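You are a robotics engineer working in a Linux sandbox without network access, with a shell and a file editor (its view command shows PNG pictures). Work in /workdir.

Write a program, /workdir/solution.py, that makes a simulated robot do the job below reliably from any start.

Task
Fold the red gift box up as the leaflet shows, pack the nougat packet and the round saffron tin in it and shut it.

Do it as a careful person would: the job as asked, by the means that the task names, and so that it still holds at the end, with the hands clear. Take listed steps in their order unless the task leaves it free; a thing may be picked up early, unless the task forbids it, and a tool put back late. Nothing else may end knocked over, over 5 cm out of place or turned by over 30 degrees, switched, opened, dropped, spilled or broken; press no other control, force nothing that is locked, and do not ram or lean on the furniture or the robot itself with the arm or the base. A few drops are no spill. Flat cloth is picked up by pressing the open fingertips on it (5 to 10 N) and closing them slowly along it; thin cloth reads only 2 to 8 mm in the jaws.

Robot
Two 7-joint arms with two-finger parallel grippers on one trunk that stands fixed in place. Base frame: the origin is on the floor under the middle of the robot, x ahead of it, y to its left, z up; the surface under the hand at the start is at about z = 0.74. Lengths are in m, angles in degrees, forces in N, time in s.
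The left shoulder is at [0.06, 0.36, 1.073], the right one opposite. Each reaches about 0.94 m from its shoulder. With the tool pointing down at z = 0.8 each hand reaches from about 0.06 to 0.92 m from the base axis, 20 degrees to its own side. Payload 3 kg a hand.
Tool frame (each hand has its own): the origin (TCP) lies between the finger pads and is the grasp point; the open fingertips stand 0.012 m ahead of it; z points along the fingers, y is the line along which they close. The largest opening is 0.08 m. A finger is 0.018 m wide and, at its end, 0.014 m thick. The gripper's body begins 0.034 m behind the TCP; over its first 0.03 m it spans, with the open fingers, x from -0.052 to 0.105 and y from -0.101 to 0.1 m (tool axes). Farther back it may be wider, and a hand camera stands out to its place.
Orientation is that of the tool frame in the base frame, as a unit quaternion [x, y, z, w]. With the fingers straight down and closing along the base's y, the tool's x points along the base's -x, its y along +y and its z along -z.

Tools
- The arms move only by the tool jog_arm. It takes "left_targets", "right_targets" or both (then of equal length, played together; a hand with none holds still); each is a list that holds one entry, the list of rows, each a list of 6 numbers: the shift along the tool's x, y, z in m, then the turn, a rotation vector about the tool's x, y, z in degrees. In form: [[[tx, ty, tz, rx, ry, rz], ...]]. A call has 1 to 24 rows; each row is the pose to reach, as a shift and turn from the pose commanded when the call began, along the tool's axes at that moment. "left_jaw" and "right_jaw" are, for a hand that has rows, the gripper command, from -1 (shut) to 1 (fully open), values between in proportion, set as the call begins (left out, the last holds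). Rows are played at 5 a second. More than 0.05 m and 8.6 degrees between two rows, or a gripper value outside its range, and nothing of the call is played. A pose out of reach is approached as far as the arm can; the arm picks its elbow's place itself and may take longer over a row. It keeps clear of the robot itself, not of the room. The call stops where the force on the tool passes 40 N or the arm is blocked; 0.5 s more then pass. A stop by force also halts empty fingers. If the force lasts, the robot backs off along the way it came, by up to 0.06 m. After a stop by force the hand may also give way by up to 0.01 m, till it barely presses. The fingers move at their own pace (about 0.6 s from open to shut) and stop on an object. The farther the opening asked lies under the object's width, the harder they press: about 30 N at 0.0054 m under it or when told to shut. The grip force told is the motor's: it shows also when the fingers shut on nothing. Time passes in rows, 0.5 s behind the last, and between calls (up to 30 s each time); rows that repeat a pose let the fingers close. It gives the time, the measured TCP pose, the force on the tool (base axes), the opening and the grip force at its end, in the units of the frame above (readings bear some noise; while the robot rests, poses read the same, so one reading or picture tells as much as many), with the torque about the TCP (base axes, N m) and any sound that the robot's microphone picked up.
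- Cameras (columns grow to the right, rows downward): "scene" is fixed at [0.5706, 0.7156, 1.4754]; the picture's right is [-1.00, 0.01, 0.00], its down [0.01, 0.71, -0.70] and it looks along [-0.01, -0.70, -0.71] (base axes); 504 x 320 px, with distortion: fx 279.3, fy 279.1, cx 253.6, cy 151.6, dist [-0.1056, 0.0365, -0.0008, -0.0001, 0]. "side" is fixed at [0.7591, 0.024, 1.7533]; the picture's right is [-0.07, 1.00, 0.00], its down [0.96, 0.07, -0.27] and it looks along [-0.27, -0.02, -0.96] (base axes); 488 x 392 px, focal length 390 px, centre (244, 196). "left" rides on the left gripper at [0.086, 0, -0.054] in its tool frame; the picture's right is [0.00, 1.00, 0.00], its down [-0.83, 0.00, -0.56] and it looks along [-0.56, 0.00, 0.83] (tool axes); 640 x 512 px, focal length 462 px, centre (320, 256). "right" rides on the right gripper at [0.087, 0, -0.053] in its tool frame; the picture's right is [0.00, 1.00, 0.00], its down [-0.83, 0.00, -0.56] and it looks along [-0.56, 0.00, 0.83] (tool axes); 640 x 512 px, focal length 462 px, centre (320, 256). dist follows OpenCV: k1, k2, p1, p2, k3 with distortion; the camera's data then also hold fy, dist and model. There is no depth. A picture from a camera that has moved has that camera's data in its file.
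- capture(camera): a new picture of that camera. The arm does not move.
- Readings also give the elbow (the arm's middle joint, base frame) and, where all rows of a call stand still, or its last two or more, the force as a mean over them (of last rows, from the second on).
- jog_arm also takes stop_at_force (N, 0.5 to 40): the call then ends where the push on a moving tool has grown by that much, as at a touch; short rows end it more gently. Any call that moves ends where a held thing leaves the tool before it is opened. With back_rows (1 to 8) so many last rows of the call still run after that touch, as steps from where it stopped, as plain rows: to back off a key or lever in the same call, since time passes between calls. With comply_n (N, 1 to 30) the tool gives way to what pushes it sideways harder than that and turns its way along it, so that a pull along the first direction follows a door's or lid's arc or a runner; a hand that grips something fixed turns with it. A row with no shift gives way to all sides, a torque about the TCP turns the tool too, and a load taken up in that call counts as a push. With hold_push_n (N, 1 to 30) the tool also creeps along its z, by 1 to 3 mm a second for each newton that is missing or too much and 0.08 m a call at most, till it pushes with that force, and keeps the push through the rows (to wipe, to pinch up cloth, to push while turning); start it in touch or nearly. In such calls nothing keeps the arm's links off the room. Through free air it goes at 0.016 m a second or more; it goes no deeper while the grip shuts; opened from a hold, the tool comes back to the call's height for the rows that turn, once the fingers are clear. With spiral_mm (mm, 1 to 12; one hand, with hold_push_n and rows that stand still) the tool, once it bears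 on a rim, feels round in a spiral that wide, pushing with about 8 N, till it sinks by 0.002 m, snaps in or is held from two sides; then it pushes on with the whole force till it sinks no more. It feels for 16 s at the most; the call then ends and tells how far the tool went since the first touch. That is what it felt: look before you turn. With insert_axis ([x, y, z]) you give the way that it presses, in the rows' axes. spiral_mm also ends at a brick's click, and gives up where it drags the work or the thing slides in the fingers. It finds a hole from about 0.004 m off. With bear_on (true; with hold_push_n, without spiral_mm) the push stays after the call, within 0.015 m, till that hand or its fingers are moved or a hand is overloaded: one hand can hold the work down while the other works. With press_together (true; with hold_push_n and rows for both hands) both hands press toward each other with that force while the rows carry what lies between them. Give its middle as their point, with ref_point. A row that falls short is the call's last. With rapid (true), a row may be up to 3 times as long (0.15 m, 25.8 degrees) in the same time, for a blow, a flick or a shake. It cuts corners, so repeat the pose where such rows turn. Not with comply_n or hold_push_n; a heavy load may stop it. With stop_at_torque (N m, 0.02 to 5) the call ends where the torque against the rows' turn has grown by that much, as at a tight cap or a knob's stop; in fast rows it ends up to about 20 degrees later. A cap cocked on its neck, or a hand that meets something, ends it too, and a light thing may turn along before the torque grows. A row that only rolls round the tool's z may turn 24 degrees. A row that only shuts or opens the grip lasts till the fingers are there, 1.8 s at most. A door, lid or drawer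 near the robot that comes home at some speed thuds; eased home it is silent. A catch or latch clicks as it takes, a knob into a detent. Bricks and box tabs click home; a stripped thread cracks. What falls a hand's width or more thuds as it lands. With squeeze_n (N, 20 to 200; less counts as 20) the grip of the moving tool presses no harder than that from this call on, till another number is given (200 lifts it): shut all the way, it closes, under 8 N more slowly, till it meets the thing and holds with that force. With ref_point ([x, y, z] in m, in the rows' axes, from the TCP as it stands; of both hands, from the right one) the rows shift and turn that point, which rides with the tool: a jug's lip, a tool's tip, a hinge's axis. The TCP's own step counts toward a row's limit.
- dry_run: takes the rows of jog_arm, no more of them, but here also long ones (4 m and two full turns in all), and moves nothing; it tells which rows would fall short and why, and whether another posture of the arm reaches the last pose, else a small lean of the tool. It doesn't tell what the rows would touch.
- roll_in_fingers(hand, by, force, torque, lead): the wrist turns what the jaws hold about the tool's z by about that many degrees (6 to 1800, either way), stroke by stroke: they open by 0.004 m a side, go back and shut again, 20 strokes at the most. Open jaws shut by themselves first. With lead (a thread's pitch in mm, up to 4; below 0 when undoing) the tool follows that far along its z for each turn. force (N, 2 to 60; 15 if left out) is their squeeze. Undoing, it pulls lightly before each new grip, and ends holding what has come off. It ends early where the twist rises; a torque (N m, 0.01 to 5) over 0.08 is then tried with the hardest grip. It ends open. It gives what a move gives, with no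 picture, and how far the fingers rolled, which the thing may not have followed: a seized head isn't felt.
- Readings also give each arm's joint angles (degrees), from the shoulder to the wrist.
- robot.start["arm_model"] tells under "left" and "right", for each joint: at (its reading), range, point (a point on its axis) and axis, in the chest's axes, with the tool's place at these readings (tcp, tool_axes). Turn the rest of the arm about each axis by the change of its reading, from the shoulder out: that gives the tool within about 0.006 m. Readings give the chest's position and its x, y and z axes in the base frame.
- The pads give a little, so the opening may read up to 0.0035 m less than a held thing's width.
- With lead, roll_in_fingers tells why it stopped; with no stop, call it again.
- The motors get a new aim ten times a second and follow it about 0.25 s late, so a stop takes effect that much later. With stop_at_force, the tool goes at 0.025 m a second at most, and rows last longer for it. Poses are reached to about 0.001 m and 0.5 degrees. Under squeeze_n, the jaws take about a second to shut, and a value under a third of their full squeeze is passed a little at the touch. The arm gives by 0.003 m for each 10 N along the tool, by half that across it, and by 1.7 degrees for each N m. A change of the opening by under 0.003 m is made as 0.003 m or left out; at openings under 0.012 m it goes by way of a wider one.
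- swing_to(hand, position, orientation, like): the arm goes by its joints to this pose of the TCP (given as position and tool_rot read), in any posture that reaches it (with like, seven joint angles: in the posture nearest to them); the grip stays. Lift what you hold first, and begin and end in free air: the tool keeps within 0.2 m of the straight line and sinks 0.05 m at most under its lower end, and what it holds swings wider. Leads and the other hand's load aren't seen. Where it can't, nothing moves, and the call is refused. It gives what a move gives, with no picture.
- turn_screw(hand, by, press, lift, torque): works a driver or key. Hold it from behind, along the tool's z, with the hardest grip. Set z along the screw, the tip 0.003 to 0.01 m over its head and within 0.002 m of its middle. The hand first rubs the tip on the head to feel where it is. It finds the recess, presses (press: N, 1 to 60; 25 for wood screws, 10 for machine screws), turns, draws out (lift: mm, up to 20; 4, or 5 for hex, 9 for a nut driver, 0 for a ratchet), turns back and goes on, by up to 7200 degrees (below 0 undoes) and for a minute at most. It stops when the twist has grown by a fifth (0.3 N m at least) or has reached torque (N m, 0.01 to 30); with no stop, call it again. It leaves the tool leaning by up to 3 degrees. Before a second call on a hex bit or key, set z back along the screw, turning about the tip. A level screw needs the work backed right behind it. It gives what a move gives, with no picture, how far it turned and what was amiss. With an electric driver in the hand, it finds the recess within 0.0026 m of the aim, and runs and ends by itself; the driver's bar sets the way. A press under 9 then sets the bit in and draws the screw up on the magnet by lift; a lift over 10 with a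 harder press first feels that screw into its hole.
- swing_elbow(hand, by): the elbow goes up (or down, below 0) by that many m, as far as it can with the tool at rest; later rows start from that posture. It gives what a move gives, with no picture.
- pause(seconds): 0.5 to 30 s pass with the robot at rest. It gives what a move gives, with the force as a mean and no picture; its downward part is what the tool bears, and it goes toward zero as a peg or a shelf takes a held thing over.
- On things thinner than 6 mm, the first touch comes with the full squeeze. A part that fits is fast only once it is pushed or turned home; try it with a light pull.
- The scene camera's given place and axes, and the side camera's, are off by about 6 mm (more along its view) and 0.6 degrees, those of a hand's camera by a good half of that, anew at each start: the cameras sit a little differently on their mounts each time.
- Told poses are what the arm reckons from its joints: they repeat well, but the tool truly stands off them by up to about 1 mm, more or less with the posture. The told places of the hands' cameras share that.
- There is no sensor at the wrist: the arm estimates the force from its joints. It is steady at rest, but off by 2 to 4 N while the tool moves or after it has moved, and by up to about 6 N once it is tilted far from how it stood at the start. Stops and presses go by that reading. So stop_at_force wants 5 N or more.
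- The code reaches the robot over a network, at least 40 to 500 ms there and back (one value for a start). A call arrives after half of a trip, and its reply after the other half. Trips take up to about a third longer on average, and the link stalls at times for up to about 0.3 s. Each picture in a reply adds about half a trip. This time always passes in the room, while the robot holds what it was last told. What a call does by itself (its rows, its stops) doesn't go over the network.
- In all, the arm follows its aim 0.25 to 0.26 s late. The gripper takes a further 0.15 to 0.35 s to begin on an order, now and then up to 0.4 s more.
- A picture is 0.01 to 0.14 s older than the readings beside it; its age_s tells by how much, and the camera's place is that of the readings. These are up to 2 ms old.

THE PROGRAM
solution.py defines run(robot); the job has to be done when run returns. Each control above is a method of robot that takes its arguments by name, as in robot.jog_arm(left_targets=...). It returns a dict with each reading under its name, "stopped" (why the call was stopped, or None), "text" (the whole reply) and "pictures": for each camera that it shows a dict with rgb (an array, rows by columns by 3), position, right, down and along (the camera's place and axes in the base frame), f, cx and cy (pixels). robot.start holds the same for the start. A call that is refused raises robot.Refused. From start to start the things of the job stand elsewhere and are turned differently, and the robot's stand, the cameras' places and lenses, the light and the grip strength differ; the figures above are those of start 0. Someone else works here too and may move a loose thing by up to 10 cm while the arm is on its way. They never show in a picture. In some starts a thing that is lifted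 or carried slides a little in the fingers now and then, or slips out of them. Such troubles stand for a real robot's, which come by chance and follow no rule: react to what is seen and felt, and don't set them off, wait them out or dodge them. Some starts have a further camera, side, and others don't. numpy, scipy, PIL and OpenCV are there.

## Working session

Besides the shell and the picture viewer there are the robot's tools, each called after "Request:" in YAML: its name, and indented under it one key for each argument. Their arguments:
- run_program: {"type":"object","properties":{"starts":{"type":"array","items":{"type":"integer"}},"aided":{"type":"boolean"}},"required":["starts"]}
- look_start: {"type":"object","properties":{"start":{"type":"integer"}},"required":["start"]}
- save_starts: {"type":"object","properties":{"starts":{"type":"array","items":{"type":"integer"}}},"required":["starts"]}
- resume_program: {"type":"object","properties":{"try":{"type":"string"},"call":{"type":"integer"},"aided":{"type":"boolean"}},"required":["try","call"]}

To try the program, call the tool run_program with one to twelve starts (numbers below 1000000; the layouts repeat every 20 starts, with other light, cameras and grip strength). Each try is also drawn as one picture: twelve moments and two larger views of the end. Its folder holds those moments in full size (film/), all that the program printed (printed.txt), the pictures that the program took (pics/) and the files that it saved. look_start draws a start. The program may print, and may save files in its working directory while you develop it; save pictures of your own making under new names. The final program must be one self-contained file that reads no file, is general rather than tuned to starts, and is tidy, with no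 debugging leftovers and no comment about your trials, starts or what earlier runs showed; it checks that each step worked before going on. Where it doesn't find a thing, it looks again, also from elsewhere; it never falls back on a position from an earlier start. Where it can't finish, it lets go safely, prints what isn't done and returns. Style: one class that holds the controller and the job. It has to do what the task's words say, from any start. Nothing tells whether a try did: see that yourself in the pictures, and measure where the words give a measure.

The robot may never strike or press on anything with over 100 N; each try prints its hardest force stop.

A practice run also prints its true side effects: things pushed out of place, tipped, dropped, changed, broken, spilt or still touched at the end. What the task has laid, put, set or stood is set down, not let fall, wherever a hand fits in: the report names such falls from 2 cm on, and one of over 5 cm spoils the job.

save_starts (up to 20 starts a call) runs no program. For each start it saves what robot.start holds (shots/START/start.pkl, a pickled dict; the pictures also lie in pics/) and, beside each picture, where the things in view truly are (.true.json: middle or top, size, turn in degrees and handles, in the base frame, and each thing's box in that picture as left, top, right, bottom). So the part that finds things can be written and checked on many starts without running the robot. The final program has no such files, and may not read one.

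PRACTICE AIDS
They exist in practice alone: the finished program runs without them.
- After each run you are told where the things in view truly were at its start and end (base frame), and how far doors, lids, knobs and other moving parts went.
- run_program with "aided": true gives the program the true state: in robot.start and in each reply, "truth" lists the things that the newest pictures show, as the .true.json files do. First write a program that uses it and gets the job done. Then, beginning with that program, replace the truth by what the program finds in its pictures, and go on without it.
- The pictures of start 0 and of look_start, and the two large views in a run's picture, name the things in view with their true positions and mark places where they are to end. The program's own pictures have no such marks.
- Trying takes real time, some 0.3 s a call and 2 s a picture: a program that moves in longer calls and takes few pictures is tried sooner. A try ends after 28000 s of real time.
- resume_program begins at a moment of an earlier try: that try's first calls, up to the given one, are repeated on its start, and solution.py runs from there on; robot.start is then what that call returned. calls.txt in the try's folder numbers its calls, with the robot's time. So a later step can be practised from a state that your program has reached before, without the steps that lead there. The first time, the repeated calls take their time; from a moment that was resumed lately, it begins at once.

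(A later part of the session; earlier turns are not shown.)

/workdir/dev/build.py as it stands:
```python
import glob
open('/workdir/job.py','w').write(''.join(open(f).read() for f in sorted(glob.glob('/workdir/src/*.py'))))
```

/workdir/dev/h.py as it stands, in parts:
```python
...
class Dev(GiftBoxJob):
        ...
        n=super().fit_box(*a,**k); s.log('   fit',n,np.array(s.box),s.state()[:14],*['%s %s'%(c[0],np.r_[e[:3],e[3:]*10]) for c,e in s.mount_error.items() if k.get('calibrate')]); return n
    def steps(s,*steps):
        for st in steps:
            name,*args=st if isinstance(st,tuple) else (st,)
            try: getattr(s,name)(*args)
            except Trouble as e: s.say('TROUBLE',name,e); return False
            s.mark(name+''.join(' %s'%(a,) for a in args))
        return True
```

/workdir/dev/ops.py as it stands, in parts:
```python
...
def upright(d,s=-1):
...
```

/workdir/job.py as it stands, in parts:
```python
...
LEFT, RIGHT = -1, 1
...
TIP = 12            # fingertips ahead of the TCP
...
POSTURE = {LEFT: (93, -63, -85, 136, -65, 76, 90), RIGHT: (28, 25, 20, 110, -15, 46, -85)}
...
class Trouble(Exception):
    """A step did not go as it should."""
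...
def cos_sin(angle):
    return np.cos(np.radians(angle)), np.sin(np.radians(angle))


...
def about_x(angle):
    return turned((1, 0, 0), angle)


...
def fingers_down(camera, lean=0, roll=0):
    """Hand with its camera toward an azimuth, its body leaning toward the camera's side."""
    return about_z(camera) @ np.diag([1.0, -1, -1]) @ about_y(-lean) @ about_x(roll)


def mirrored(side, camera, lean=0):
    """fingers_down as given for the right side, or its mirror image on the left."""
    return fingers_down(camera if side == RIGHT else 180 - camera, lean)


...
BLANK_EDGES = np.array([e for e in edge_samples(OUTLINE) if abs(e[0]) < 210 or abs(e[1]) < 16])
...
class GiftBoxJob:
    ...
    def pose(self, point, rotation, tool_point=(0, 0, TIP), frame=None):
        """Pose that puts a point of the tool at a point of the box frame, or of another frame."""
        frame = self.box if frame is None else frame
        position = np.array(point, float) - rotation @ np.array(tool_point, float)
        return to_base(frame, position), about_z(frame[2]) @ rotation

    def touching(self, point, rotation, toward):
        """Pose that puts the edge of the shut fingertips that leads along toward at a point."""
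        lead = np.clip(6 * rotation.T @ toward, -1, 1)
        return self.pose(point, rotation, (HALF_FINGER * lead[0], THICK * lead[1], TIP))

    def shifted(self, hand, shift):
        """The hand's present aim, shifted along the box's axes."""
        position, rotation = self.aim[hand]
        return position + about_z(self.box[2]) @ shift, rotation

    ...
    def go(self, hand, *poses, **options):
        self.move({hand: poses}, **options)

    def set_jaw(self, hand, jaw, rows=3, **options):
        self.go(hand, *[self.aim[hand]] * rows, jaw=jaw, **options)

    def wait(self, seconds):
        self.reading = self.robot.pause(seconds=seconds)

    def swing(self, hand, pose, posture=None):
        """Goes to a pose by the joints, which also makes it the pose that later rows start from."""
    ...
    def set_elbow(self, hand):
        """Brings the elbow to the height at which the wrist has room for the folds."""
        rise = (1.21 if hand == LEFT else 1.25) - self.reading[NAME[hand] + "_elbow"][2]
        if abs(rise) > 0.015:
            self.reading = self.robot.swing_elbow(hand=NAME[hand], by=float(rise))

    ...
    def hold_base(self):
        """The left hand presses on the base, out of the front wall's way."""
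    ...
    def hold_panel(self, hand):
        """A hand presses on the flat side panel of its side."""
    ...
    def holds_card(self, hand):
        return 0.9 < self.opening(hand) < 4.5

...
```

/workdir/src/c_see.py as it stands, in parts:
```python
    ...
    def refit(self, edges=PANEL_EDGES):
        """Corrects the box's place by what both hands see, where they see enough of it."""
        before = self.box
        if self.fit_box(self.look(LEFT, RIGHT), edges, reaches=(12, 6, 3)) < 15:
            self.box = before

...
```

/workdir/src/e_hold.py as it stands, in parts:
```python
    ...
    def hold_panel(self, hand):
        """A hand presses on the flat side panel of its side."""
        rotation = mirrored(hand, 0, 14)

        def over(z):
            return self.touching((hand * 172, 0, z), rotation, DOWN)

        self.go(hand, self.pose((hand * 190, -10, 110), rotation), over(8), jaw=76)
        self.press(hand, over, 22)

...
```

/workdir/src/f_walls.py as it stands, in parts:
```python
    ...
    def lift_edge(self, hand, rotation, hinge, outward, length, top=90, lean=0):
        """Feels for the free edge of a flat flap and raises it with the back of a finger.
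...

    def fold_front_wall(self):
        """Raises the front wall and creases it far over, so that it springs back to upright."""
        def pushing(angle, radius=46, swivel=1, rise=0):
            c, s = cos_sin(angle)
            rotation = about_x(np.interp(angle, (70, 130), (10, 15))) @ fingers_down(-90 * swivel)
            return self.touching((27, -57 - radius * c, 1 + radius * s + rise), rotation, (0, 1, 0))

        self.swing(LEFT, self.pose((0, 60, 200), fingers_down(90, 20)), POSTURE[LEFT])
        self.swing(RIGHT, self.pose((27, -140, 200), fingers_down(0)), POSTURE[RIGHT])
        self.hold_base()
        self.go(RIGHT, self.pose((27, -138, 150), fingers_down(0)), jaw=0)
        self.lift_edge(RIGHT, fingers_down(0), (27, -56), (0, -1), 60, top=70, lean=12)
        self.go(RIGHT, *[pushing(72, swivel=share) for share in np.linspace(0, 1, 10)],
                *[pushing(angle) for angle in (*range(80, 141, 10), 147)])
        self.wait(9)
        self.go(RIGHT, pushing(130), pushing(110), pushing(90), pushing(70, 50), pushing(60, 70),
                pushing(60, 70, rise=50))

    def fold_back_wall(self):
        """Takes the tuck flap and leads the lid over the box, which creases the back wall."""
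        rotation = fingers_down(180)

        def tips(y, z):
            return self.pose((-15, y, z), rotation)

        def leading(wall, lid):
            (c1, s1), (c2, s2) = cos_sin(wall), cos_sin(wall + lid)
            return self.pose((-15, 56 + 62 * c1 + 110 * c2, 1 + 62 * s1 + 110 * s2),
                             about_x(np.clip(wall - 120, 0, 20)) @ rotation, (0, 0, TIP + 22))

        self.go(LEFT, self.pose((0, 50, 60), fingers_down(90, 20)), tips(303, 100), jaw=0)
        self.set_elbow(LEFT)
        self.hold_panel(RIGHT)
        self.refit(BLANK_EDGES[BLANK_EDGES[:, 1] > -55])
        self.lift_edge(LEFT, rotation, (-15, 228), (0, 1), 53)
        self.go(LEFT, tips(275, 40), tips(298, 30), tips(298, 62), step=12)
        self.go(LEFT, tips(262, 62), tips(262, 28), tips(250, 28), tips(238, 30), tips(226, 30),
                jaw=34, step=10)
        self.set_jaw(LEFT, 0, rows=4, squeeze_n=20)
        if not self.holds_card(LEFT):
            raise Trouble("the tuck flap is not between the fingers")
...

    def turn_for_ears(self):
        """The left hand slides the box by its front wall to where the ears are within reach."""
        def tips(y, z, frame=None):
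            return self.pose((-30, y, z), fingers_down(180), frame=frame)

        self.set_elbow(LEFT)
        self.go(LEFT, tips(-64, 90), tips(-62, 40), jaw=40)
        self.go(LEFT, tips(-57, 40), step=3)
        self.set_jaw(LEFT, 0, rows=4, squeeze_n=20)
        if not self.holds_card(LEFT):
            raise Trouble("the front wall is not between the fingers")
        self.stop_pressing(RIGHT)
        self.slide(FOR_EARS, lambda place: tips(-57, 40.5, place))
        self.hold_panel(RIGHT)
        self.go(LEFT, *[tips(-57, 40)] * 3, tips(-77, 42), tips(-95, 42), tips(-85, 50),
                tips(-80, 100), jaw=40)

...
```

Request:
resume_program:
  try: "077_start4"
  call: 217
  aided: true

```text
start 4: the program ran to its end; ended at 445 s after 15 calls; force stops 0; side effects: gift box front is still touched; gift box left side is still touched; gift box left inner is still touched; gift box left roll is still touched; picture: runs/079_start4/film.png
truly, at the start (base frame, m): red gift box middle [0.469, 0.129, 0.741], turned -33.0 degrees; nougat packet middle [0.623, -0.387, 0.759], turned -169.0 degrees; red gift box inside top [0.471, 0.132, 0.742], turned -33.0 degrees; round saffron tin middle [0.598, -0.293, 0.758], turned -157.0 degrees; red gift box right back ear middle [0.606, 0.142, 0.741], turned to 0.0 degrees (shut 90.0, open 0.0); red gift box right lid wing middle [0.648, 0.22, 0.741], turned to 0.0 degrees (shut 90.0, open 0.0); red gift box back wall middle [0.516, 0.202, 0.741], turned to -0.0 degrees (shut 90.0, open 0.0); red gift box right outer wall middle [0.567, 0.065, 0.741], turned to -0.0 degrees (shut 90.0, open 0.0); red gift box right wall top middle [0.595, 0.047, 0.741], turned to 0.0 degrees (shut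 90.0, open 0.0); red gift box lid middle [0.563, 0.274, 0.741], turned to 0.0 degrees (shut 90.0, open 0.0); red gift box right inner wall middle [0.623, 0.029, 0.741], turned to 0.0 degrees (shut 90.0, open 0.0); gift board middle [0.611, -0.343, 0.744], turned -165.0 degrees; red gift box tuck flap middle [0.608, 0.343, 0.741], turned to -0.0 degrees (shut 90.0, open 0.0); red gift box right front ear middle [0.514, -0.002, 0.741], turned to -0.0 degrees (shut 90.0, open 0.0); red gift box left lid wing middle [0.479, 0.33, 0.741], turned to 0.0 degrees (shut 90.0, open 0.0); red gift box left back ear middle [0.425, 0.259, 0.741], turned to 0.0 degrees (shut 90.0, open 0.0)
truly, at the end (base frame, m): red gift box middle [0.574, 0.267, 0.741], turned -87.0 degrees; nougat packet middle [0.623, -0.387, 0.759], turned -169.0 degrees; red gift box inside top [0.578, 0.267, 0.742], turned -87.0 degrees; round saffron tin middle [0.598, -0.293, 0.758], turned -157.0 degrees; red gift box left inner wall middle [0.57, 0.346, 0.774], turned to 101.0 degrees (shut 90.0, open 0.0); red gift box left outer wall middle [0.57, 0.353, 0.772], turned to 89.5 degrees (shut 90.0, open 0.0); red gift box left front ear middle [0.538, 0.348, 0.771], turned to 89.5 degrees (shut 90.0, open 0.0); red gift box left wall top middle [0.57, 0.35, 0.804], turned to 75.1 degrees (shut 90.0, open 0.0); red gift box left back ear middle [0.605, 0.352, 0.773], turned to 89.5 degrees (shut 90.0, open 0.0); red gift box right front ear middle [0.547, 0.186, 0.771], turned to 100.5 degrees (shut 90.0, open 0.0); red gift box front wall middle [0.518, 0.263, 0.772], turned to 89.2 degrees (shut 90.0, open 0.0); red gift box right back ear middle [0.614, 0.185, 0.773], turned to 89.1 degrees (shut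 90.0, open 0.0); red gift box back wall middle [0.634, 0.27, 0.772], turned to 83.0 degrees (shut 90.0, open 0.0); red gift box left lid wing middle [0.622, 0.37, 0.858], turned to -0.2 degrees (shut 90.0, open 0.0); red gift box right outer wall middle [0.581, 0.15, 0.741], turned to 0.2 degrees (shut 90.0, open 0.0); red gift box lid middle [0.628, 0.27, 0.856], turned to 17.5 degrees (shut 90.0, open 0.0)
truly, parts that move: red gift box right back ear turns from 90 (shut) to 0 (open) degrees: 0 at the start, 0 to 89.1 on the way, 89.1 at the end; red gift box right lid wing turns from 90 (shut) to 0 (open) degrees: 0 at the start, 0 to 0 on the way, 0 at the end; red gift box back wall turns from 90 (shut) to 0 (open) degrees: -0 at the start, -0 to 83 on the way, 83 at the end; red gift box right outer wall turns from 90 (shut) to 0 (open) degrees: -0 at the start, -0 to 0.2 on the way, 0.2 at the end; red gift box right wall top turns from 90 (shut) to 0 (open) degrees: 0 at the start, 0 to 0 on the way, 0 at the end; red gift box lid turns from 90 (shut) to 0 (open) degrees: 0 at the start, 0 to 17.5 on the way, 17.5 at the end; red gift box right inner wall turns from 90 (shut) to 0 (open) degrees: 0 at the start, 0 to 0 on the way, 0 at the end; red gift box tuck flap turns from 90 (shut) to 0 (open) degrees: -0 at the start, -0 to -0 on the way, -0 at the end
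```

```bash
cd /workdir && cut -c1-170 runs/079*/log.txt
```

```text
#218 jog_a  | l p[-83  -3  33] F[ 1  1 -1] w10 q4 128 q6 55 q7 52
      [-1 +2 +0] F=89 B=79 lid=18 LFe=90 RFe=100 LBe=90 RBe=89 Lo=90 Lt=52 Li=122 
#219 jog_a  | l p[-83  -3  33] F[ 0 -1  4] w10 q4 127 q6 56 q7 52
      [-1 +2 +0] F=89 B=80 lid=18 LFe=90 RFe=100 LBe=90 RBe=89 Lo=90 Lt=54 Li=121 
#220 jog_a  | l p[-83  -3  32] F[ 0  0 10] w11 q4 127 q6 55 q7 52
      [-1 +2 +0] F=89 B=81 lid=18 LFe=90 RFe=100 LBe=90 RBe=89 Lo=90 Lt=47 Li=126 
#221 jog_a  | l p[-83  -3  32] F[-1 -3 17] w10 q4 128 q6 55 q7 53
      [-1 +2 +0] F=89 B=81 lid=18 LFe=90 RFe=100 LBe=90 RBe=89 Lo=90 Lt=49 Li=126 
#222 jog_a  | l p[-83  -3  32] F[-1 -4 23] w10 q4 128 q6 55 q7 53
      [-1 +2 +0] F=89 B=82 lid=18 LFe=90 RFe=100 LBe=90 RBe=89 Lo=90 Lt=51 Li=124 
#223 jog_a  | l p[-83  -3  32] F[-2 -6 28] w10 q4 128 q6 55 q7 53
      [-1 +2 +0] F=89 B=82 lid=18 LFe=90 RFe=100 LBe=90 RBe=89 Lo=90 Lt=54 Li=122 
#224 jog_a  | l p[-83  -2  31] F[-3 -7 32] w10 q4 127 q6 55 q7 53
      [-1 +2 +0] F=89 B=82 lid=18 LFe=90 RFe=100 LBe=90 RBe=89 Lo=90 Lt=61 Li=115 
#225 jog_a  | l p[-83  -2  31] F[-3 -6 31] w10 q4 127 q6 55 q7 53
      [-1 +2 +0] F=89 B=82 lid=18 LFe=90 RFe=100 LBe=90 RBe=89 Lo=90 Lt=72 Li=104 
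#226 jog_a  | l p[-83  -2  30] F[-3 -7 32] w10 q4 127 q6 55 q7 53
      [-1 +2 +0] F=89 B=83 lid=18 LFe=90 RFe=100 LBe=90 RBe=89 Lo=90 Lt=75 Li=101 
#227 jog_a  | l p[-83  -2  30] F[-4 -5 35] w10 q4 127 q6 55 q7 53
#228 pause 
#229 pause 
#230 pause 
#231 captu  scene
#232 captu  right
```

```bash
cd /workdir && python - <<'E'
s=open('src/f_walls.py').read()
a=s.index('    def fold_front_wall'); b=s.index('    def turn_for_ears')
s=s[:a]+'''    def fold_front_wall(self):
        """Raises the front wall and creases it far over, so that it springs back to upright."""
        def pushing(angle, radius=44, swivel=1, rise=0):
            c, s = cos_sin(angle)
            rotation = about_x(np.interp(angle, (70, 130), (10, 15))) @ fingers_down(-90 * swivel)
            return self.touching((27, -57 - radius * c, 1 + radius * s + rise), rotation, (0, 1, 0))

        self.swing(LEFT, self.pose((0, 60, 200), fingers_down(90, 20)), POSTURE[LEFT])
        self.swing(RIGHT, self.pose((27, -140, 200), fingers_down(0)), POSTURE[RIGHT])
        self.hold_base()
        self.go(RIGHT, self.pose((27, -138, 150), fingers_down(0)), jaw=0)
        self.lift_edge(RIGHT, fingers_down(0), (27, -56), (0, -1), 60, top=70, lean=12)
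        self.go(RIGHT, *[pushing(72, swivel=share) for share in np.linspace(0, 1, 10)],
                *[pushing(angle) for angle in range(80, 161, 10)])
        self.wait(9)
        self.go(RIGHT, *[pushing(angle) for angle in (145, 130, 110, 90)], pushing(70, 50),
                pushing(60, 70), pushing(60, 70, rise=50))

    def raise_back_wall(self):
        """Takes the tuck flap and leads the lid over the box, which draws the back wall up."""
        rotation = fingers_down(180)

        def tips(y, z):
            return self.pose((-15, y, z), rotation)

        def leading(wall, lid):
            (c1, s1), (c2, s2) = cos_sin(wall), cos_sin(wall + lid)
            return self.pose((-15, 56 + 62 * c1 + 110 * c2, 1 + 62 * s1 + 110 * s2),
                             about_x(np.clip(wall - 120, 0, 20)) @ rotation, (0, 0, TIP + 22))

        self.go(LEFT, self.pose((0, 50, 60), fingers_down(90, 20)), tips(303, 100), jaw=0)
        self.set_elbow(LEFT)
        self.hold_panel(RIGHT)
        self.refit(BLANK_EDGES[BLANK_EDGES[:, 1] > -55])
        self.lift_edge(LEFT, rotation, (-15, 228), (0, 1), 53)
        self.go(LEFT, tips(275, 40), tips(298, 30), tips(298, 62), step=12)
        self.go(LEFT, tips(262, 62), tips(262, 28), tips(250, 28), tips(238, 30), tips(226, 30),
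                jaw=34, step=10)
        self.set_jaw(LEFT, 0, rows=4, squeeze_n=20)
        if not self.holds_card(LEFT):
            raise Trouble("the tuck flap is not between the fingers")
        self.go(LEFT, *[leading(0, lid) for lid in (5, 15, 25)],
                *[leading(wall, 25 if wall < 120 else 20) for wall in range(10, 131, 10)],
                *[leading(138, 18)] * 8, *[leading(wall, 18) for wall in range(130, 89, -10)],
                leading(80, 15), leading(75, 8), step=25)
        self.go(LEFT, *[self.aim[LEFT]] * 3, self.shifted(LEFT, (0, 0, 65)), jaw=40)

    def crease_back_wall(self):
        """Pushes the back wall far over from behind, so that it springs back to upright."""
        def pushing(angle, gap=0, rise=0):
            c, s = cos_sin(angle)
            rotation = fingers_down(90, np.interp(angle, (80, 125), (38, 15)))
            return self.touching((10, 57 + 54 * c + gap, 1 + 54 * s + rise), rotation, (0, -1, 0))

        self.go(LEFT, self.pose((0, 190, 260), fingers_down(135, 10)), pushing(75, 100, 120),
                pushing(75, 60), pushing(75, 15), jaw=30)
        self.go(LEFT, *[pushing(angle) for angle in range(80, 161, 10)], step=10)
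        self.wait(9)
        self.go(LEFT, *[pushing(angle) for angle in range(150, 79, -10)], pushing(75, 60),
                pushing(75, 100, 120), self.pose((0, 190, 270), fingers_down(135, 10)),
                self.pose((-30, -70, 270), fingers_down(180)))

'''+s[b:]
open('src/f_walls.py','w').write(s)
s=open('dev/h.py').read()
if 'fine' not in s:
    s=s.replace("    def steps(s","""    fine=()
    def move(s,ways,**k):
        f=sys._getframe(1)
        while f.f_code.co_name in('go','set_jaw'): f=f.f_back
        if f.f_code.co_name not in s.fine: return super().move(ways,**k)
        for ps in zip(*ways.values()): super().move({h:[p] for h,p in zip(ways,ps)},**k)
    def steps(s""")
open('dev/h.py','w').write(s)
E
python dev/build.py
cat > solution.py <<'E'
import sys; sys.path.insert(0,"/workdir")
from dev.h import *
def run(robot):
    d=Dev(robot,resume=(77,46)); d.fine=('crease_back_wall','fold_front_ear')
    d.steps('fold_front_wall','raise_back_wall','crease_back_wall','turn_for_ears',('fold_front_ear',LEFT))
E
```

```text
(no output)
```

Request:
resume_program:
  try: "077_start4"
  call: 46
  aided: true

```text
start 4: the program ran to its end; ended at 275 s after 110 calls; force stops 1, the hardest at 47 N; side effects: gift box lid is still touched; gift box right inner is still touched; picture: runs/080_start4/film.png
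truly, at the start (base frame, m): red gift box middle [0.469, 0.129, 0.741], turned -33.0 degrees; nougat packet middle [0.623, -0.387, 0.759], turned -169.0 degrees; red gift box inside top [0.471, 0.132, 0.742], turned -33.0 degrees; round saffron tin middle [0.598, -0.293, 0.758], turned -157.0 degrees; red gift box right back ear middle [0.606, 0.142, 0.741], turned to 0.0 degrees (shut 90.0, open 0.0); red gift box right lid wing middle [0.648, 0.22, 0.741], turned to 0.0 degrees (shut 90.0, open 0.0); red gift box back wall middle [0.516, 0.202, 0.741], turned to -0.0 degrees (shut 90.0, open 0.0); red gift box right outer wall middle [0.567, 0.065, 0.741], turned to -0.0 degrees (shut 90.0, open 0.0); red gift box right wall top middle [0.595, 0.047, 0.741], turned to 0.0 degrees (shut 90.0, open 0.0); red gift box lid middle [0.563, 0.274, 0.741], turned to 0.0 degrees (shut 90.0, open 0.0); red gift box right inner wall middle [0.623, 0.029, 0.741], turned to 0.0 degrees (shut 90.0, open 0.0); gift board middle [0.611, -0.343, 0.744], turned -165.0 degrees; red gift box tuck flap middle [0.608, 0.343, 0.741], turned to -0.0 degrees (shut 90.0, open 0.0); red gift box right front ear middle [0.514, -0.002, 0.741], turned to -0.0 degrees (shut 90.0, open 0.0); red gift box left lid wing middle [0.479, 0.33, 0.741], turned to 0.0 degrees (shut 90.0, open 0.0); red gift box left back ear middle [0.425, 0.259, 0.741], turned to 0.0 degrees (shut 90.0, open 0.0)
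truly, at the end (base frame, m): red gift box middle [0.466, 0.229, 0.743], turned -32.0 degrees; nougat packet middle [0.623, -0.387, 0.759], turned -169.0 degrees; red gift box inside top [0.468, 0.232, 0.744], turned -32.0 degrees; red gift box right wall top middle [0.593, 0.148, 0.743], turned to -1.1 degrees (shut 90.0, open 0.0); red gift box right inner wall middle [0.621, 0.131, 0.743], turned to 1.0 degrees (shut 90.0, open 0.0); red gift box lid middle [0.445, 0.195, 0.8], turned to 36.2 degrees (shut 90.0, open 0.0); red gift box right outer wall middle [0.565, 0.166, 0.743], turned to 0.0 degrees (shut 90.0, open 0.0); red gift box front wall middle [0.435, 0.18, 0.772], turned to 87.4 degrees (shut 90.0, open 0.0); red gift box tuck flap middle [0.401, 0.127, 0.818], turned to -4.9 degrees (shut 90.0, open 0.0); red gift box left lid wing middle [0.359, 0.248, 0.801], turned to -0.6 degrees (shut 90.0, open 0.0); red gift box right back ear middle [0.579, 0.208, 0.772], turned to -21.4 degrees (shut 90.0, open 0.0); red gift box right lid wing middle [0.529, 0.14, 0.801], turned to -0.6 degrees (shut 90.0, open 0.0); red gift box left front ear middle [0.34, 0.227, 0.769], turned to -26.5 degrees (shut 90.0, open 0.0); red gift box right front ear middle [0.518, 0.114, 0.769], turned to -26.6 degrees (shut 90.0, open 0.0); red gift box back wall middle [0.485, 0.258, 0.767], turned to 131.2 degrees (shut 90.0, open 0.0); red gift box left outer wall middle [0.368, 0.292, 0.743], turned to 0.1 degrees (shut 90.0, open 0.0)
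truly, parts that move: red gift box right back ear turns from 90 (shut) to 0 (open) degrees: 0 at the start, -43.9 to 0.1 on the way, -21.4 at the end; red gift box right lid wing turns from 90 (shut) to 0 (open) degrees: 0 at the start, -10.4 to 2 on the way, -0.6 at the end; red gift box back wall turns from 90 (shut) to 0 (open) degrees: -0 at the start, -0.1 to 156.4 on the way, 131.2 at the end; red gift box right outer wall turns from 90 (shut) to 0 (open) degrees: -0 at the start, -4 to -0 on the way, 0 at the end; red gift box right wall top turns from 90 (shut) to 0 (open) degrees: 0 at the start, -1.1 to 1.2 on the way, -1.1 at the end; red gift box lid turns from 90 (shut) to 0 (open) degrees: 0 at the start, -6.8 to 41.1 on the way, 36.2 at the end; red gift box right inner wall turns from 90 (shut) to 0 (open) degrees: 0 at the start, 0 to 1.8 on the way, 1 at the end; red gift box tuck flap turns from 90 (shut) to 0 (open) degrees: -0 at the start, -44.8 to 87.4 on the way, -4.9 at the end
== 73 t117 fold_front_wall [+0 +1 +1] F=92 LFe=-27 RFe=-27 
== 128 t230 raise_back_wall [+2 -2 -0] F=92 B=62 lid=19 tuck=-5 LFe=-27 RFe=-27 
== 154 t271 crease_back_wall [+2 -2 -0] F=81 B=132 lid=5 tuck=-5 LFe=-26 RFe=-27 LBe=-21 RBe=-21 
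STOP 156 ['turn_for_ears:673'] stopped in row 7 (left hand): the force on the tool passed its limit at 47 N (the readings
TROUBLE turn_for_ears stopped in row 7 (left hand): the force on the tool passed its limit at 47 N (the readings are from after the stop); the commanded pose is now the measured one
```

```bash
cd /workdir && awk '/^== 73 /{p=1} p' runs/080_start4/log.txt | grep -v -E "lift_edge|press|refit|bare" | sed -E 's/jog_a [a-z_]*:?[0-9]* \| //; s/ q4.*//; s/LFe=[-0-9]+ RFe=[-0-9]+//' | paste -sd' ' | sed 's/  */ /g; s/#/\n#/g' | cut -c1-150; grep -A1 fold_front_wall runs/080_start4/log.txt | tail -9 | cut -c1-120
```

```text
== 73 t117 fold_front_wall [+0 +1 +1] F=92 
#74 l p[-15 302 112] F[-1 2 -2] w0 [-0 +2 +1] F=92 
#75 r p[164 0 22] F[ 0 -1 -1] w76 [+1 +2 +1] F=92 fit 55 [465.7 231.7 -32.9] [+2 -2 -0] F=9 [+2 -2 -0] F=92 [+1 -1 -0] F=92 [+2 -2 -0] F=92 [+2 -4 -0]
#122 l p[-15 298 75] F[-1 2 -4] w0 [+3 -5 +1] F=92 tuck=43 
#123 l p[-15 226 42] F[ 0 2 -1] w34 [+3 -5 +1] F=92 tuck=65 
#124 l p[-14 224 42] F[ 1 -2 -1] w2 [+2 -4 +1] F=92 tuck=87 
#125 l p[-15 -31 180] F[5 0 0] w2 [+2 -4 +1 tilt1] F=92 B=94 lid=41 tuck=-45 Ro=-4 
#126 l p[-15 57 206] F[0 1 1] w2 [+2 -2 -0 tilt1] F=92 B=68 lid=33 tuck=-11 Ro=-3 
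#127 l p[-16 85 205] F[1 0 0] w2 [+2 -2 -0 tilt1] F=92 B=60 lid=30 Ro=-3 
#128 l p[-16 85 269] F[ 2 1 -3] w40 [+2 -2 -0] F=92 B=62 lid=19 tuck=-5 == 128 t230 raise_back_wall [+2 -2 -0] F=92 B=62 lid=19 tuck=-5 
#129 l p[ -2 191 272] F[ 3 2 -2] w29 
#130 l p[ 9 187 176] F[-2 1 -1] w29 
#131 l p[ 9 146 56] F[-2 3 0] w29 
#132 l p[ 9 101 57] F[-1 3 1] w29 [+2 -2 -0] F=92 B=66 lid=19 tuck=-5 
#133 l p[10 82 58] F[ 0 4 -2] w29 [+2 -2 -0] F=92 B=77 lid=18 tuck=-5 
#134 l p[10 72 60] F[-1 2 -3] w29 [+2 -2 -0] F=92 B=87 lid=18 tuck=-5 
#135 l p[10 63 60] F[ 0 4 -1] w29 [+2 -2 -0] F=92 B=97 lid=18 tuck=-5 
#136 l p[10 53 59] F[0 3 0] w29 [+2 -2 -0] F=92 B=107 lid=18 tuck=-5 
#137 l p[10 44 57] F[0 3 1] w29 [+2 -2 -0] F=92 B=116 lid=18 tuck=-5 
#138 l p[10 36 52] F[2 6 1] w29 [+2 -2 -0] F=92 B=127 lid=12 tuck=-5 Rw=-10 
#139 l p[10 28 45] F[0 3 1] w29 [+2 -2 -0] F=92 B=138 lid=17 tuck=-5 
#140 l p[10 25 40] F[-1 2 9] w29 [+2 -2 -0] F=91 B=144 lid=11 tuck=-5 LBe=-4 RBe=-4 
#141 l p[10 22 36] F[-2 6 18] w29 [+2 -2 -0] F=90 B=150 tuck=-5 LBe=-13 RBe=-13 
#142 pause crease_back_wall:662 [+2 -2 -0] F=81 B=156 lid=-7 tuck=-5 LBe=-44 RBe=-44 
#143 l p[10 23 37] F[ 1 0 -2] w29 [+2 -2 -0] F=81 B=149 lid=4 tuck=-5 LBe=-32 RBe=-32 
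#144 l p[10 29 45] F[ 2 1 -2] w29 [+2 -2 -0] F=81 B=138 lid=4 tuck=-5 LBe=-21 RBe=-21 
#145 l p[10 35 52] F[ 1 -1 -1] w29 [+2 -2 -0] F=81 B=132 lid=5 tuck=-5 LBe=-21 RBe=-21 
#146 l p[10 44 57] F[ 0 2 -1] w29 
#147 l p[ 9 53 60] F[-2 2 -1] w29 
#148 l p[10 62 61] F[ 0 1 -1] w29 
#149 l p[10 72 60] F[-1 1 0] w29 
#150 l p[10 82 58] F[-1 0 0] w29 
#151 l p[ 10 146 57] F[-1 2 -1] w29 
#152 l p[ 9 187 177] F[0 3 0] w29 
#153 l p[ -2 192 282] F[ 1 2 -3] w29 
#154 l p[-30 -70 283] F[-1 1 -2] w29 [+2 -2 -0] F=81 B=132 lid=5 tuck=-5 LBe=-21 RBe=-21 == 154 t271 crease_back_wall [+2 -2 -0] F=81 B=132 lid=5 tuck
#155 swing set_elbow:241 | l p[-30 -70 283] F[ 1 3 -2] w29 [+2 -2 -0] F=81 B=131 lid=6 tuck=-5 LBe=-21 RBe=-21 
#156 l p[-29 -60 82] F[0 2 6] w40 >> stopped in row 7 (left hand): the force on the tool passed its limit at 47 N (the readings are from after the sto
      [+0 +1 +1] F=116 
#71 jog_a fold_front_wall:617 | r p[ 27 -30  31] F[ 1 -9 14] w0 q4 105 q6 15 q7 -3
      [+0 +1 +1] F=150 LFe=-22 RFe=-22 
#72 pause fold_front_wall:619
      [+0 +1 +1] F=156 LFe=-51 RFe=-51 
#73 jog_a fold_front_wall:620 | r p[  27 -105  122] F[1 1 0] w0 q4 122 q6 23 q7 -4
      [+0 +1 +1] F=92 LFe=-27 RFe=-27 
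== 73 t117 fold_front_wall [+0 +1 +1] F=92 LFe=-27 RFe=-27 
#74 jog_a raise_back_wall:635 | l p[-15 302 112] F[-1  2 -2] w0 q4 117 q6 63 q7 -6
```

```bash
cd /workdir && python - <<'E'
s=open('src/f_walls.py').read()
s=s.replace("*[pushing(angle) for angle in range(80, 161, 10)])\n        self.wait(9)\n        self.go(RIGHT, *[pushing(angle) for angle in (145, 130, 110, 90)]","*[pushing(angle) for angle in range(80, 151, 10)])\n        self.wait(9)\n        self.go(RIGHT, *[pushing(angle) for angle in (130, 110, 90)]")
s=s.replace("(0, 0, TIP + 22))","(0, 0, TIP + 27))")
s=s.replace("""                *[leading(wall, 25 if wall < 120 else 20) for wall in range(10, 131, 10)],
                *[leading(138, 18)] * 8, *[leading(wall, 18) for wall in range(130, 89, -10)],
                leading(80, 15), leading(75, 8), step=25)""","""                *[leading(wall, 20) for wall in (*range(10, 131, 10), *[135] * 8, *range(130, 69, -10))],
                step=25)""")
s=s.replace("for angle in range(80, 161, 10)], step=10)","for angle in (*range(80, 141, 10), 151)], step=10)")
s=s.replace("for angle in range(150, 79, -10)]","for angle in range(140, 79, -10)]")
open('src/f_walls.py','w').write(s)
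E
python dev/build.py
cat > dev/lg.sh <<'E'
#!/bin/bash
# lg.sh RUN FROM TO [grep -v pattern]
sed -E 's/jog_a //; s/ q4 [-0-9]+ q6 [-0-9]+ q7 [-0-9]+//g' /workdir/runs/$(printf %03d $1)_*/log.txt | paste -sd' ' | sed 's/  */ /g; s/ #/\n#/g; s/ == [^#]*//g' | awk -v a=$2 -v b=$3 '{n=substr($1,2)+0} n>=a&&n<=b' | grep -v -E "${4:-zzzz}" | sed -E 's/ \| / /g; s/\[ /[/g' | cut -c1-${W:-170}
E
chmod +x dev/lg.sh
```

```text
(no output)
```

Request:
resume_program:
  try: "077_start4"
  call: 46
  aided: true

```text
start 4: the program ran to its end; ended at 222 s after 84 calls; force stops 1, the hardest at 40 N; side effects: gift box lid is still touched; gift box flap is still touched; gift box right inner is still touched; picture: runs/081_start4/film.png
truly, at the start (base frame, m): red gift box middle [0.469, 0.129, 0.741], turned -33.0 degrees; nougat packet middle [0.623, -0.387, 0.759], turned -169.0 degrees; red gift box inside top [0.471, 0.132, 0.742], turned -33.0 degrees; round saffron tin middle [0.598, -0.293, 0.758], turned -157.0 degrees; red gift box right back ear middle [0.606, 0.142, 0.741], turned to 0.0 degrees (shut 90.0, open 0.0); red gift box right lid wing middle [0.648, 0.22, 0.741], turned to 0.0 degrees (shut 90.0, open 0.0); red gift box back wall middle [0.516, 0.202, 0.741], turned to -0.0 degrees (shut 90.0, open 0.0); red gift box right outer wall middle [0.567, 0.065, 0.741], turned to -0.0 degrees (shut 90.0, open 0.0); red gift box right wall top middle [0.595, 0.047, 0.741], turned to 0.0 degrees (shut 90.0, open 0.0); red gift box lid middle [0.563, 0.274, 0.741], turned to 0.0 degrees (shut 90.0, open 0.0); red gift box right inner wall middle [0.623, 0.029, 0.741], turned to 0.0 degrees (shut 90.0, open 0.0); gift board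 middle [0.611, -0.343, 0.744], turned -165.0 degrees; red gift box tuck flap middle [0.608, 0.343, 0.741], turned to -0.0 degrees (shut 90.0, open 0.0); red gift box right front ear middle [0.514, -0.002, 0.741], turned to -0.0 degrees (shut 90.0, open 0.0); red gift box left lid wing middle [0.479, 0.33, 0.741], turned to 0.0 degrees (shut 90.0, open 0.0); red gift box left back ear middle [0.425, 0.259, 0.741], turned to 0.0 degrees (shut 90.0, open 0.0)
truly, at the end (base frame, m): red gift box middle [0.467, 0.229, 0.743], turned -32.0 degrees; nougat packet middle [0.623, -0.387, 0.759], turned -169.0 degrees; round saffron tin middle [0.598, -0.293, 0.758], turned -157.0 degrees; red gift box right wall top middle [0.594, 0.148, 0.743], turned to -1.1 degrees (shut 90.0, open 0.0); red gift box right inner wall middle [0.622, 0.131, 0.742], turned to 1.0 degrees (shut 90.0, open 0.0); red gift box lid middle [0.448, 0.198, 0.801], turned to 44.2 degrees (shut 90.0, open 0.0); red gift box right outer wall middle [0.566, 0.166, 0.743], turned to 0.0 degrees (shut 90.0, open 0.0); red gift box front wall middle [0.437, 0.181, 0.772], turned to 91.8 degrees (shut 90.0, open 0.0); red gift box tuck flap middle [0.404, 0.129, 0.81], turned to 6.9 degrees (shut 90.0, open 0.0); red gift box right back ear middle [0.58, 0.206, 0.77], turned to -9.3 degrees (shut 90.0, open 0.0); red gift box left lid wing middle [0.362, 0.251, 0.802], turned to -0.6 degrees (shut 90.0, open 0.0); red gift box right front ear middle [0.527, 0.121, 0.77], turned to -6.4 degrees (shut 90.0, open 0.0); red gift box right lid wing middle [0.532, 0.143, 0.802], turned to -2.2 degrees (shut 90.0, open 0.0); red gift box left front ear middle [0.344, 0.237, 0.77], turned to -6.4 degrees (shut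 90.0, open 0.0); red gift box back wall middle [0.487, 0.26, 0.769], turned to 126.0 degrees (shut 90.0, open 0.0); red gift box left outer wall middle [0.368, 0.291, 0.743], turned to 0.1 degrees (shut 90.0, open 0.0)
truly, parts that move: red gift box right back ear turns from 90 (shut) to 0 (open) degrees: 0 at the start, -21.8 to 0.1 on the way, -9.3 at the end; red gift box right lid wing turns from 90 (shut) to 0 (open) degrees: 0 at the start, -15.7 to 0.1 on the way, -2.2 at the end; red gift box back wall turns from 90 (shut) to 0 (open) degrees: -0 at the start, -0 to 149.7 on the way, 126 at the end; red gift box right outer wall turns from 90 (shut) to 0 (open) degrees: -0 at the start, -2.3 to -0 on the way, 0 at the end; red gift box right wall top turns from 90 (shut) to 0 (open) degrees: 0 at the start, -1.1 to 0.7 on the way, -1.1 at the end; red gift box lid turns from 90 (shut) to 0 (open) degrees: 0 at the start, -3.3 to 44.2 on the way, 44.2 at the end; red gift box right inner wall turns from 90 (shut) to 0 (open) degrees: 0 at the start, 0 to 1 on the way, 1 at the end; red gift box tuck flap turns from 90 (shut) to 0 (open) degrees: -0 at the start, -37.1 to 87.7 on the way, 6.9 at the end
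== 72 t115 fold_front_wall [+0 +1 +1] F=86 LFe=-6 RFe=-6 
== 104 t179 raise_back_wall [+2 -0 -0] F=86 B=68 LFe=-6 RFe=-6 
== 128 t218 crease_back_wall [+3 -1 -0] F=86 B=135 LFe=-6 RFe=-6 LBe=-9 RBe=-9 
STOP 130 ['turn_for_ears:672'] stopped in row 7 (left hand): the force on the tool passed its limit at 40 N (the readings
TROUBLE turn_for_ears stopped in row 7 (left hand): the force on the tool passed its limit at 40 N (the readings are from after the stop); the commanded pose is now the measured one
```

```bash
cd /workdir && dev/lg.sh 81 100 130 | sed -E 's/LFe=[-0-9]+ RFe=[-0-9]+//g'
```

```text
#100 raise_back_wall:643 l p[-16 225 42] F[2 0 -3] w2 [+3 -3 +1] F=86 tuck=88 
#101 raise_back_wall:646 l p[-15 -38 184] F[6 0 4] w2 [+3 -3 +1 tilt1] F=86 B=114 lid=13 tuck=-37 
#102 raise_back_wall:646 l p[-14 61 211] F[1 1 6] w2 [+2 -0 -0] F=86 B=87 
#103 raise_back_wall:646 l p[-14 76 211] F[1 1 6] w2 [+2 -0 -0] F=86 B=82 tuck=6 
#104 raise_back_wall:649 l p[-15 77 272] F[0 1 -2] w40 [+2 -0 -0] F=86 B=68 #105 crease_back_wall:658 l p[-2 192 272] F[0 2 -2] w29
#106 crease_back_wall:658 l p[10 186 176] F[-1 1 -1] w29
#107 crease_back_wall:658 l p[10 145 56] F[0 2 0] w29
#108 crease_back_wall:658 l p[10 101 56] F[-2 2 -2] w29 [+2 -0 -0] F=86 B=75 
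#109 crease_back_wall:660 l p[10 82 57] F[0 2 -2] w29 [+2 -0 -0] F=86 B=84 
#110 crease_back_wall:660 l p[10 72 60] F[-1 2 -2] w29 [+2 -0 -0] F=86 B=91 
#111 crease_back_wall:660 l p[10 63 60] F[1 2 -2] w29 [+2 -0 -0] F=86 B=98 
#112 crease_back_wall:660 l p[10 53 59] F[1 3 -1] w29 [+2 -0 -0] F=86 B=108 
#113 crease_back_wall:660 l p[10 43 56] F[1 4 -1] w29 [+2 -0 -0] F=86 B=119 
#114 crease_back_wall:660 l p[10 36 52] F[0 2 2] w29 [+3 -1 -0] F=86 B=129  Rw=-7
#115 crease_back_wall:660 l p[10 29 45] F[-1 3 2] w29 [+3 -1 -0] F=86 B=138 lid=-3  Rw=-16
#116 crease_back_wall:660 l p[10 25 40] F[1 6 7] w29 [+3 -1 -0] F=86 B=146  LBe=-6 RBe=-6
#117 pause crease_back_wall:661 [+3 -1 -0] F=86 B=150  LBe=-22 RBe=-22
#118 crease_back_wall:662 l p[10 29 44] F[0 0 -2] w29 [+3 -1 -0] F=86 B=140  LBe=-9 RBe=-9
#119 crease_back_wall:662 l p[10 36 51] F[-1 1 -4] w29 [+3 -1 -0] F=86 B=135  LBe=-9 RBe=-9
#120 crease_back_wall:662 l p[10 44 56] F[-1 1 -1] w29
#121 crease_back_wall:662 l p[10 53 59] F[0 2 -1] w29
#122 crease_back_wall:662 l p[10 62 60] F[-1 2 -1] w29
#123 crease_back_wall:662 l p[10 73 60] F[0 3 0] w29
#124 crease_back_wall:662 l p[10 82 57] F[-1 1 -1] w29
#125 crease_back_wall:662 l p[10 146 56] F[0 0 -2] w29
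#126 crease_back_wall:662 l p[10 187 176] F[0 1 -4] w29
#127 crease_back_wall:662 l p[-2 191 281] F[2 2 -1] w29
#128 crease_back_wall:662 l p[-30 -70 282] F[0 2 -3] w29#129 swing set_elbow:241 l p[-30 -70 282] F[0 0 -3] w29
#130 turn_for_ears:672 l p[-28 -60 81] F[0 0 4] w40 >> stopped in row 7 (left hand): the force on the tool passed its limit at 40 N (the readings are from after the stop)
```

```bash
cd /workdir && python - <<'E'
s=open('src/e_hold.py').read()
s=s.replace("rotation = mirrored(hand, 0, 14)","rotation = mirrored(hand, 0, 22)").replace("(hand * 172, 0, z)","(hand * 178, 0, z)")
open('src/e_hold.py','w').write(s)
s=open('src/f_walls.py').read()
s=s.replace("(0, 0, TIP + 27))","(0, 0, TIP + 26))")
open('src/f_walls.py','w').write(s)
E
python dev/build.py
cat > solution.py <<'E'
import sys; sys.path.insert(0,"/workdir")
from dev.h import *
def run(robot):
    d=Dev(robot,resume=(81,72)); d.fine=('fold_front_ear',)
    d.steps('raise_back_wall','crease_back_wall','turn_for_ears',('fold_front_ear',LEFT))
E
```

```text
(no output)
```

Request:
resume_program:
  try: "081_start4"
  call: 72
  aided: true

```text
start 4: the program ran to its end; ended at 266 s after 79 calls; force stops 0; side effects: gift box right inner is still touched; picture: runs/082_start4/film.png
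truly, at the start (base frame, m): red gift box middle [0.469, 0.129, 0.741], turned -33.0 degrees; nougat packet middle [0.623, -0.387, 0.759], turned -169.0 degrees; red gift box inside top [0.471, 0.132, 0.742], turned -33.0 degrees; round saffron tin middle [0.598, -0.293, 0.758], turned -157.0 degrees; red gift box right back ear middle [0.606, 0.142, 0.741], turned to 0.0 degrees (shut 90.0, open 0.0); red gift box right lid wing middle [0.648, 0.22, 0.741], turned to 0.0 degrees (shut 90.0, open 0.0); red gift box back wall middle [0.516, 0.202, 0.741], turned to -0.0 degrees (shut 90.0, open 0.0); red gift box right outer wall middle [0.567, 0.065, 0.741], turned to -0.0 degrees (shut 90.0, open 0.0); red gift box right wall top middle [0.595, 0.047, 0.741], turned to 0.0 degrees (shut 90.0, open 0.0); red gift box lid middle [0.563, 0.274, 0.741], turned to 0.0 degrees (shut 90.0, open 0.0); red gift box right inner wall middle [0.623, 0.029, 0.741], turned to 0.0 degrees (shut 90.0, open 0.0); gift board middle [0.611, -0.343, 0.744], turned -165.0 degrees; red gift box tuck flap middle [0.608, 0.343, 0.741], turned to -0.0 degrees (shut 90.0, open 0.0); red gift box right front ear middle [0.514, -0.002, 0.741], turned to -0.0 degrees (shut 90.0, open 0.0); red gift box left lid wing middle [0.479, 0.33, 0.741], turned to 0.0 degrees (shut 90.0, open 0.0); red gift box left back ear middle [0.425, 0.259, 0.741], turned to 0.0 degrees (shut 90.0, open 0.0)
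truly, at the end (base frame, m): red gift box middle [0.56, 0.271, 0.741], turned -86.0 degrees; nougat packet middle [0.623, -0.387, 0.759], turned -169.0 degrees; red gift box inside top [0.564, 0.271, 0.742], turned -86.0 degrees; round saffron tin middle [0.598, -0.293, 0.758], turned -157.0 degrees; red gift box right inner wall middle [0.573, 0.089, 0.741], turned to 0.4 degrees (shut 90.0, open 0.0); red gift box right wall top middle [0.571, 0.121, 0.741], turned to -0.3 degrees (shut 90.0, open 0.0); red gift box right outer wall middle [0.568, 0.155, 0.741], turned to -0.0 degrees (shut 90.0, open 0.0); red gift box left front ear middle [0.513, 0.347, 0.776], turned to 99.1 degrees (shut 90.0, open 0.0); red gift box right back ear middle [0.628, 0.168, 0.77], turned to -7.3 degrees (shut 90.0, open 0.0); red gift box right front ear middle [0.501, 0.158, 0.768], turned to -6.4 degrees (shut 90.0, open 0.0); red gift box left lid wing middle [0.607, 0.376, 0.859], turned to 0.3 degrees (shut 90.0, open 0.0); red gift box left outer wall middle [0.551, 0.388, 0.741], turned to 0.0 degrees (shut 90.0, open 0.0); red gift box left wall top middle [0.548, 0.421, 0.741], turned to -0.0 degrees (shut 90.0, open 0.0); red gift box left back ear middle [0.612, 0.383, 0.77], turned to -7.3 degrees (shut 90.0, open 0.0); red gift box right lid wing middle [0.622, 0.175, 0.859], turned to 0.1 degrees (shut 90.0, open 0.0); red gift box left inner wall middle [0.546, 0.454, 0.741], turned to -0.0 degrees (shut 90.0, open 0.0)
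truly, parts that move: red gift box right back ear turns from 90 (shut) to 0 (open) degrees: 0 at the start, -19.2 to 0.1 on the way, -7.3 at the end; red gift box right lid wing turns from 90 (shut) to 0 (open) degrees: 0 at the start, 0 to 0.1 on the way, 0.1 at the end; red gift box back wall turns from 90 (shut) to 0 (open) degrees: -0 at the start, -0 to 148.8 on the way, 87.6 at the end; red gift box right outer wall turns from 90 (shut) to 0 (open) degrees: -0 at the start, -1.8 to 2.2 on the way, -0 at the end; red gift box right wall top turns from 90 (shut) to 0 (open) degrees: 0 at the start, -0.4 to 0.5 on the way, -0.3 at the end; red gift box lid turns from 90 (shut) to 0 (open) degrees: 0 at the start, 0 to 19.6 on the way, 5.8 at the end; red gift box right inner wall turns from 90 (shut) to 0 (open) degrees: 0 at the start, 0 to 0.8 on the way, 0.4 at the end; red gift box tuck flap turns from 90 (shut) to 0 (open) degrees: -0 at the start, -39.3 to 87.3 on the way, 0.5 at the end
== 103 t178 raise_back_wall [+3 -1 -0] F=86 B=67 lid=7 LFe=-6 RFe=-6 
== 108 t202 crease_back_wall [+3 -1 -0] F=86 B=89 lid=6 LFe=-6 RFe=-6 LBe=-7 RBe=-7 
== 118 t226 turn_for_ears [+2 -0 +0] F=69 B=88 lid=6 LFe=-6 RFe=-6 LBe=-7 RBe=-7 
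== 151 t266 fold_front_ear -1 [+0 +8 -1] F=73 B=88 lid=6 LFe=99 RFe=-6 LBe=-7 RBe=-7
```

```bash
cd /workdir && dev/lg.sh 82 112 151 | sed -E 's/B=88 lid=6//; s/RFe=.*//g; s/fold_front_ear:[0-9]+//'
```

```text
#112 turn_for_ears:674 l p[-30 -57 52] F[2 2 -2] w2 [+3 -1 -0] F=90 B=89 lid=6 LFe=-6 
#113 stop_pressing:518 r p[205 -6 120] F[0 -2 0] w76
#114 slide:546 l p[-11 75 53] F[-2 0 -2] w2 r p[175 -79 120] F[0 0 2] w76 [+53 +83 -52 tilt1] F=90  LFe=-6 
#115 hold_panel:504 r p[172 0 23] F[0 -1 2] w76 [+3 -1 +0 tilt1] F=90  LFe=-6 
#116 press:247 r p[173 0 15] F[2 -2 10] w76 [+3 -1 +0] F=90  LFe=-6 
#117 press:247 r p[173 0 14] F[5 -7 22] w76
#118 turn_for_ears:680 l p[-30 -81 112] F[-2 2 -2] w40 [+2 -0 +0] F=69  LFe=-6 
#120  l p[-139 -105 104] F[0 3 -1] w0
#121 pause refit:362
#122 captu refit:362 left
#123 captu refit:362 right fit 29 [552.1 270.5 -85.5] [-2 +3 +0] F=6
#124  l p[-139 -105 23] F[-1 0 -2] w0 [-2 +3 +0] F=69  LFe=-6 
#125  l p[-139 -87 23] F[0 0 -1] w0
#126  l p[-138 -73 24] F[-2 -1 -1] w0 [-2 +3 +0] F=80  LFe=-3 
#127  l p[-138 -63 24] F[-2 -1 -2] w0 [-2 +3 +0] F=84  LFe=7 
#128  l p[-134 -54 25] F[-3 -1 0] w0 [-2 +3 +0] F=85  LFe=22 
#129  l p[-128 -45 27] F[-2 1 -2] w0 [-2 +3 +0 tilt1] F=88  LFe=38 
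#130  l p[-120 -38 29] F[-1 -1 -3] w0 [-2 +3 +0 tilt1] F=87  LFe=57 
#131  l p[-110 -34 31] F[-3 2 -1] w0 [-2 +3 +0 tilt1] F=88  LFe=82 
#132  l p[-99 -22 33] F[-2 0 0] w0 [+0 +8 -1 tilt2] F=92  LFe=117 
#133  l p[-87 -11 34] F[-3 2 -1] w0 [+0 +8 -1] F=84  LFe=124 
#134  l p[-78 -14 34] F[-2 1 0] w0 [+0 +8 -1] F=82  LFe=134 
#135  l p[-69 -20 35] F[-3 2 -1] w0 [+0 +8 -1] F=79  LFe=145 
#136  l p[-62 -28 34] F[-2 2 -1] w0 [+0 +8 -1] F=76  LFe=157 
#137  l p[-58 -38 34] F[-4 3 -3] w0 [+0 +8 -1] F=73  LFe=170 
#138 pause 
#139  l p[-62 -28 34] F[-2 1 -3] w0 [+0 +8 -1] F=73  LFe=156 
#140  l p[-69 -19 34] F[-2 1 -3] w0 [+0 +8 -1] F=73  LFe=141 
#141  l p[-78 -14 35] F[1 0 -4] w0 [+0 +8 -1] F=73  LFe=129 
#142  l p[-84 -11 34] F[1 2 -5] w0 [+0 +8 -1] F=73  LFe=121 
#143  l p[-88 -11 34] F[0 1 -2] w0 [+0 +8 -1] F=73  LFe=117 
#144  l p[-92 -14 34] F[0 2 -2] w0 [+0 +8 -1] F=73  LFe=114 
#145  l p[-96 -17 34] F[0 2 -2] w0 [+0 +8 -1] F=73  LFe=110 
#146  l p[-99 -21 33] F[-1 1 -2] w0 [+0 +8 -1] F=73  LFe=106 
#147  l p[-102 -26 33] F[-1 1 -2] w0 [+0 +8 -1] F=73  LFe=100 
#148  l p[-106 -29 32] F[-1 2 -2] w0 [+0 +8 -1] F=73  LFe=99 
#149  l p[-110 -34 31] F[0 2 -2] w0
#150  l p[-113 -35 31] F[0 0 -2] w0
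#151  l p[-118 -37 110] F[2 0 0] w0
```

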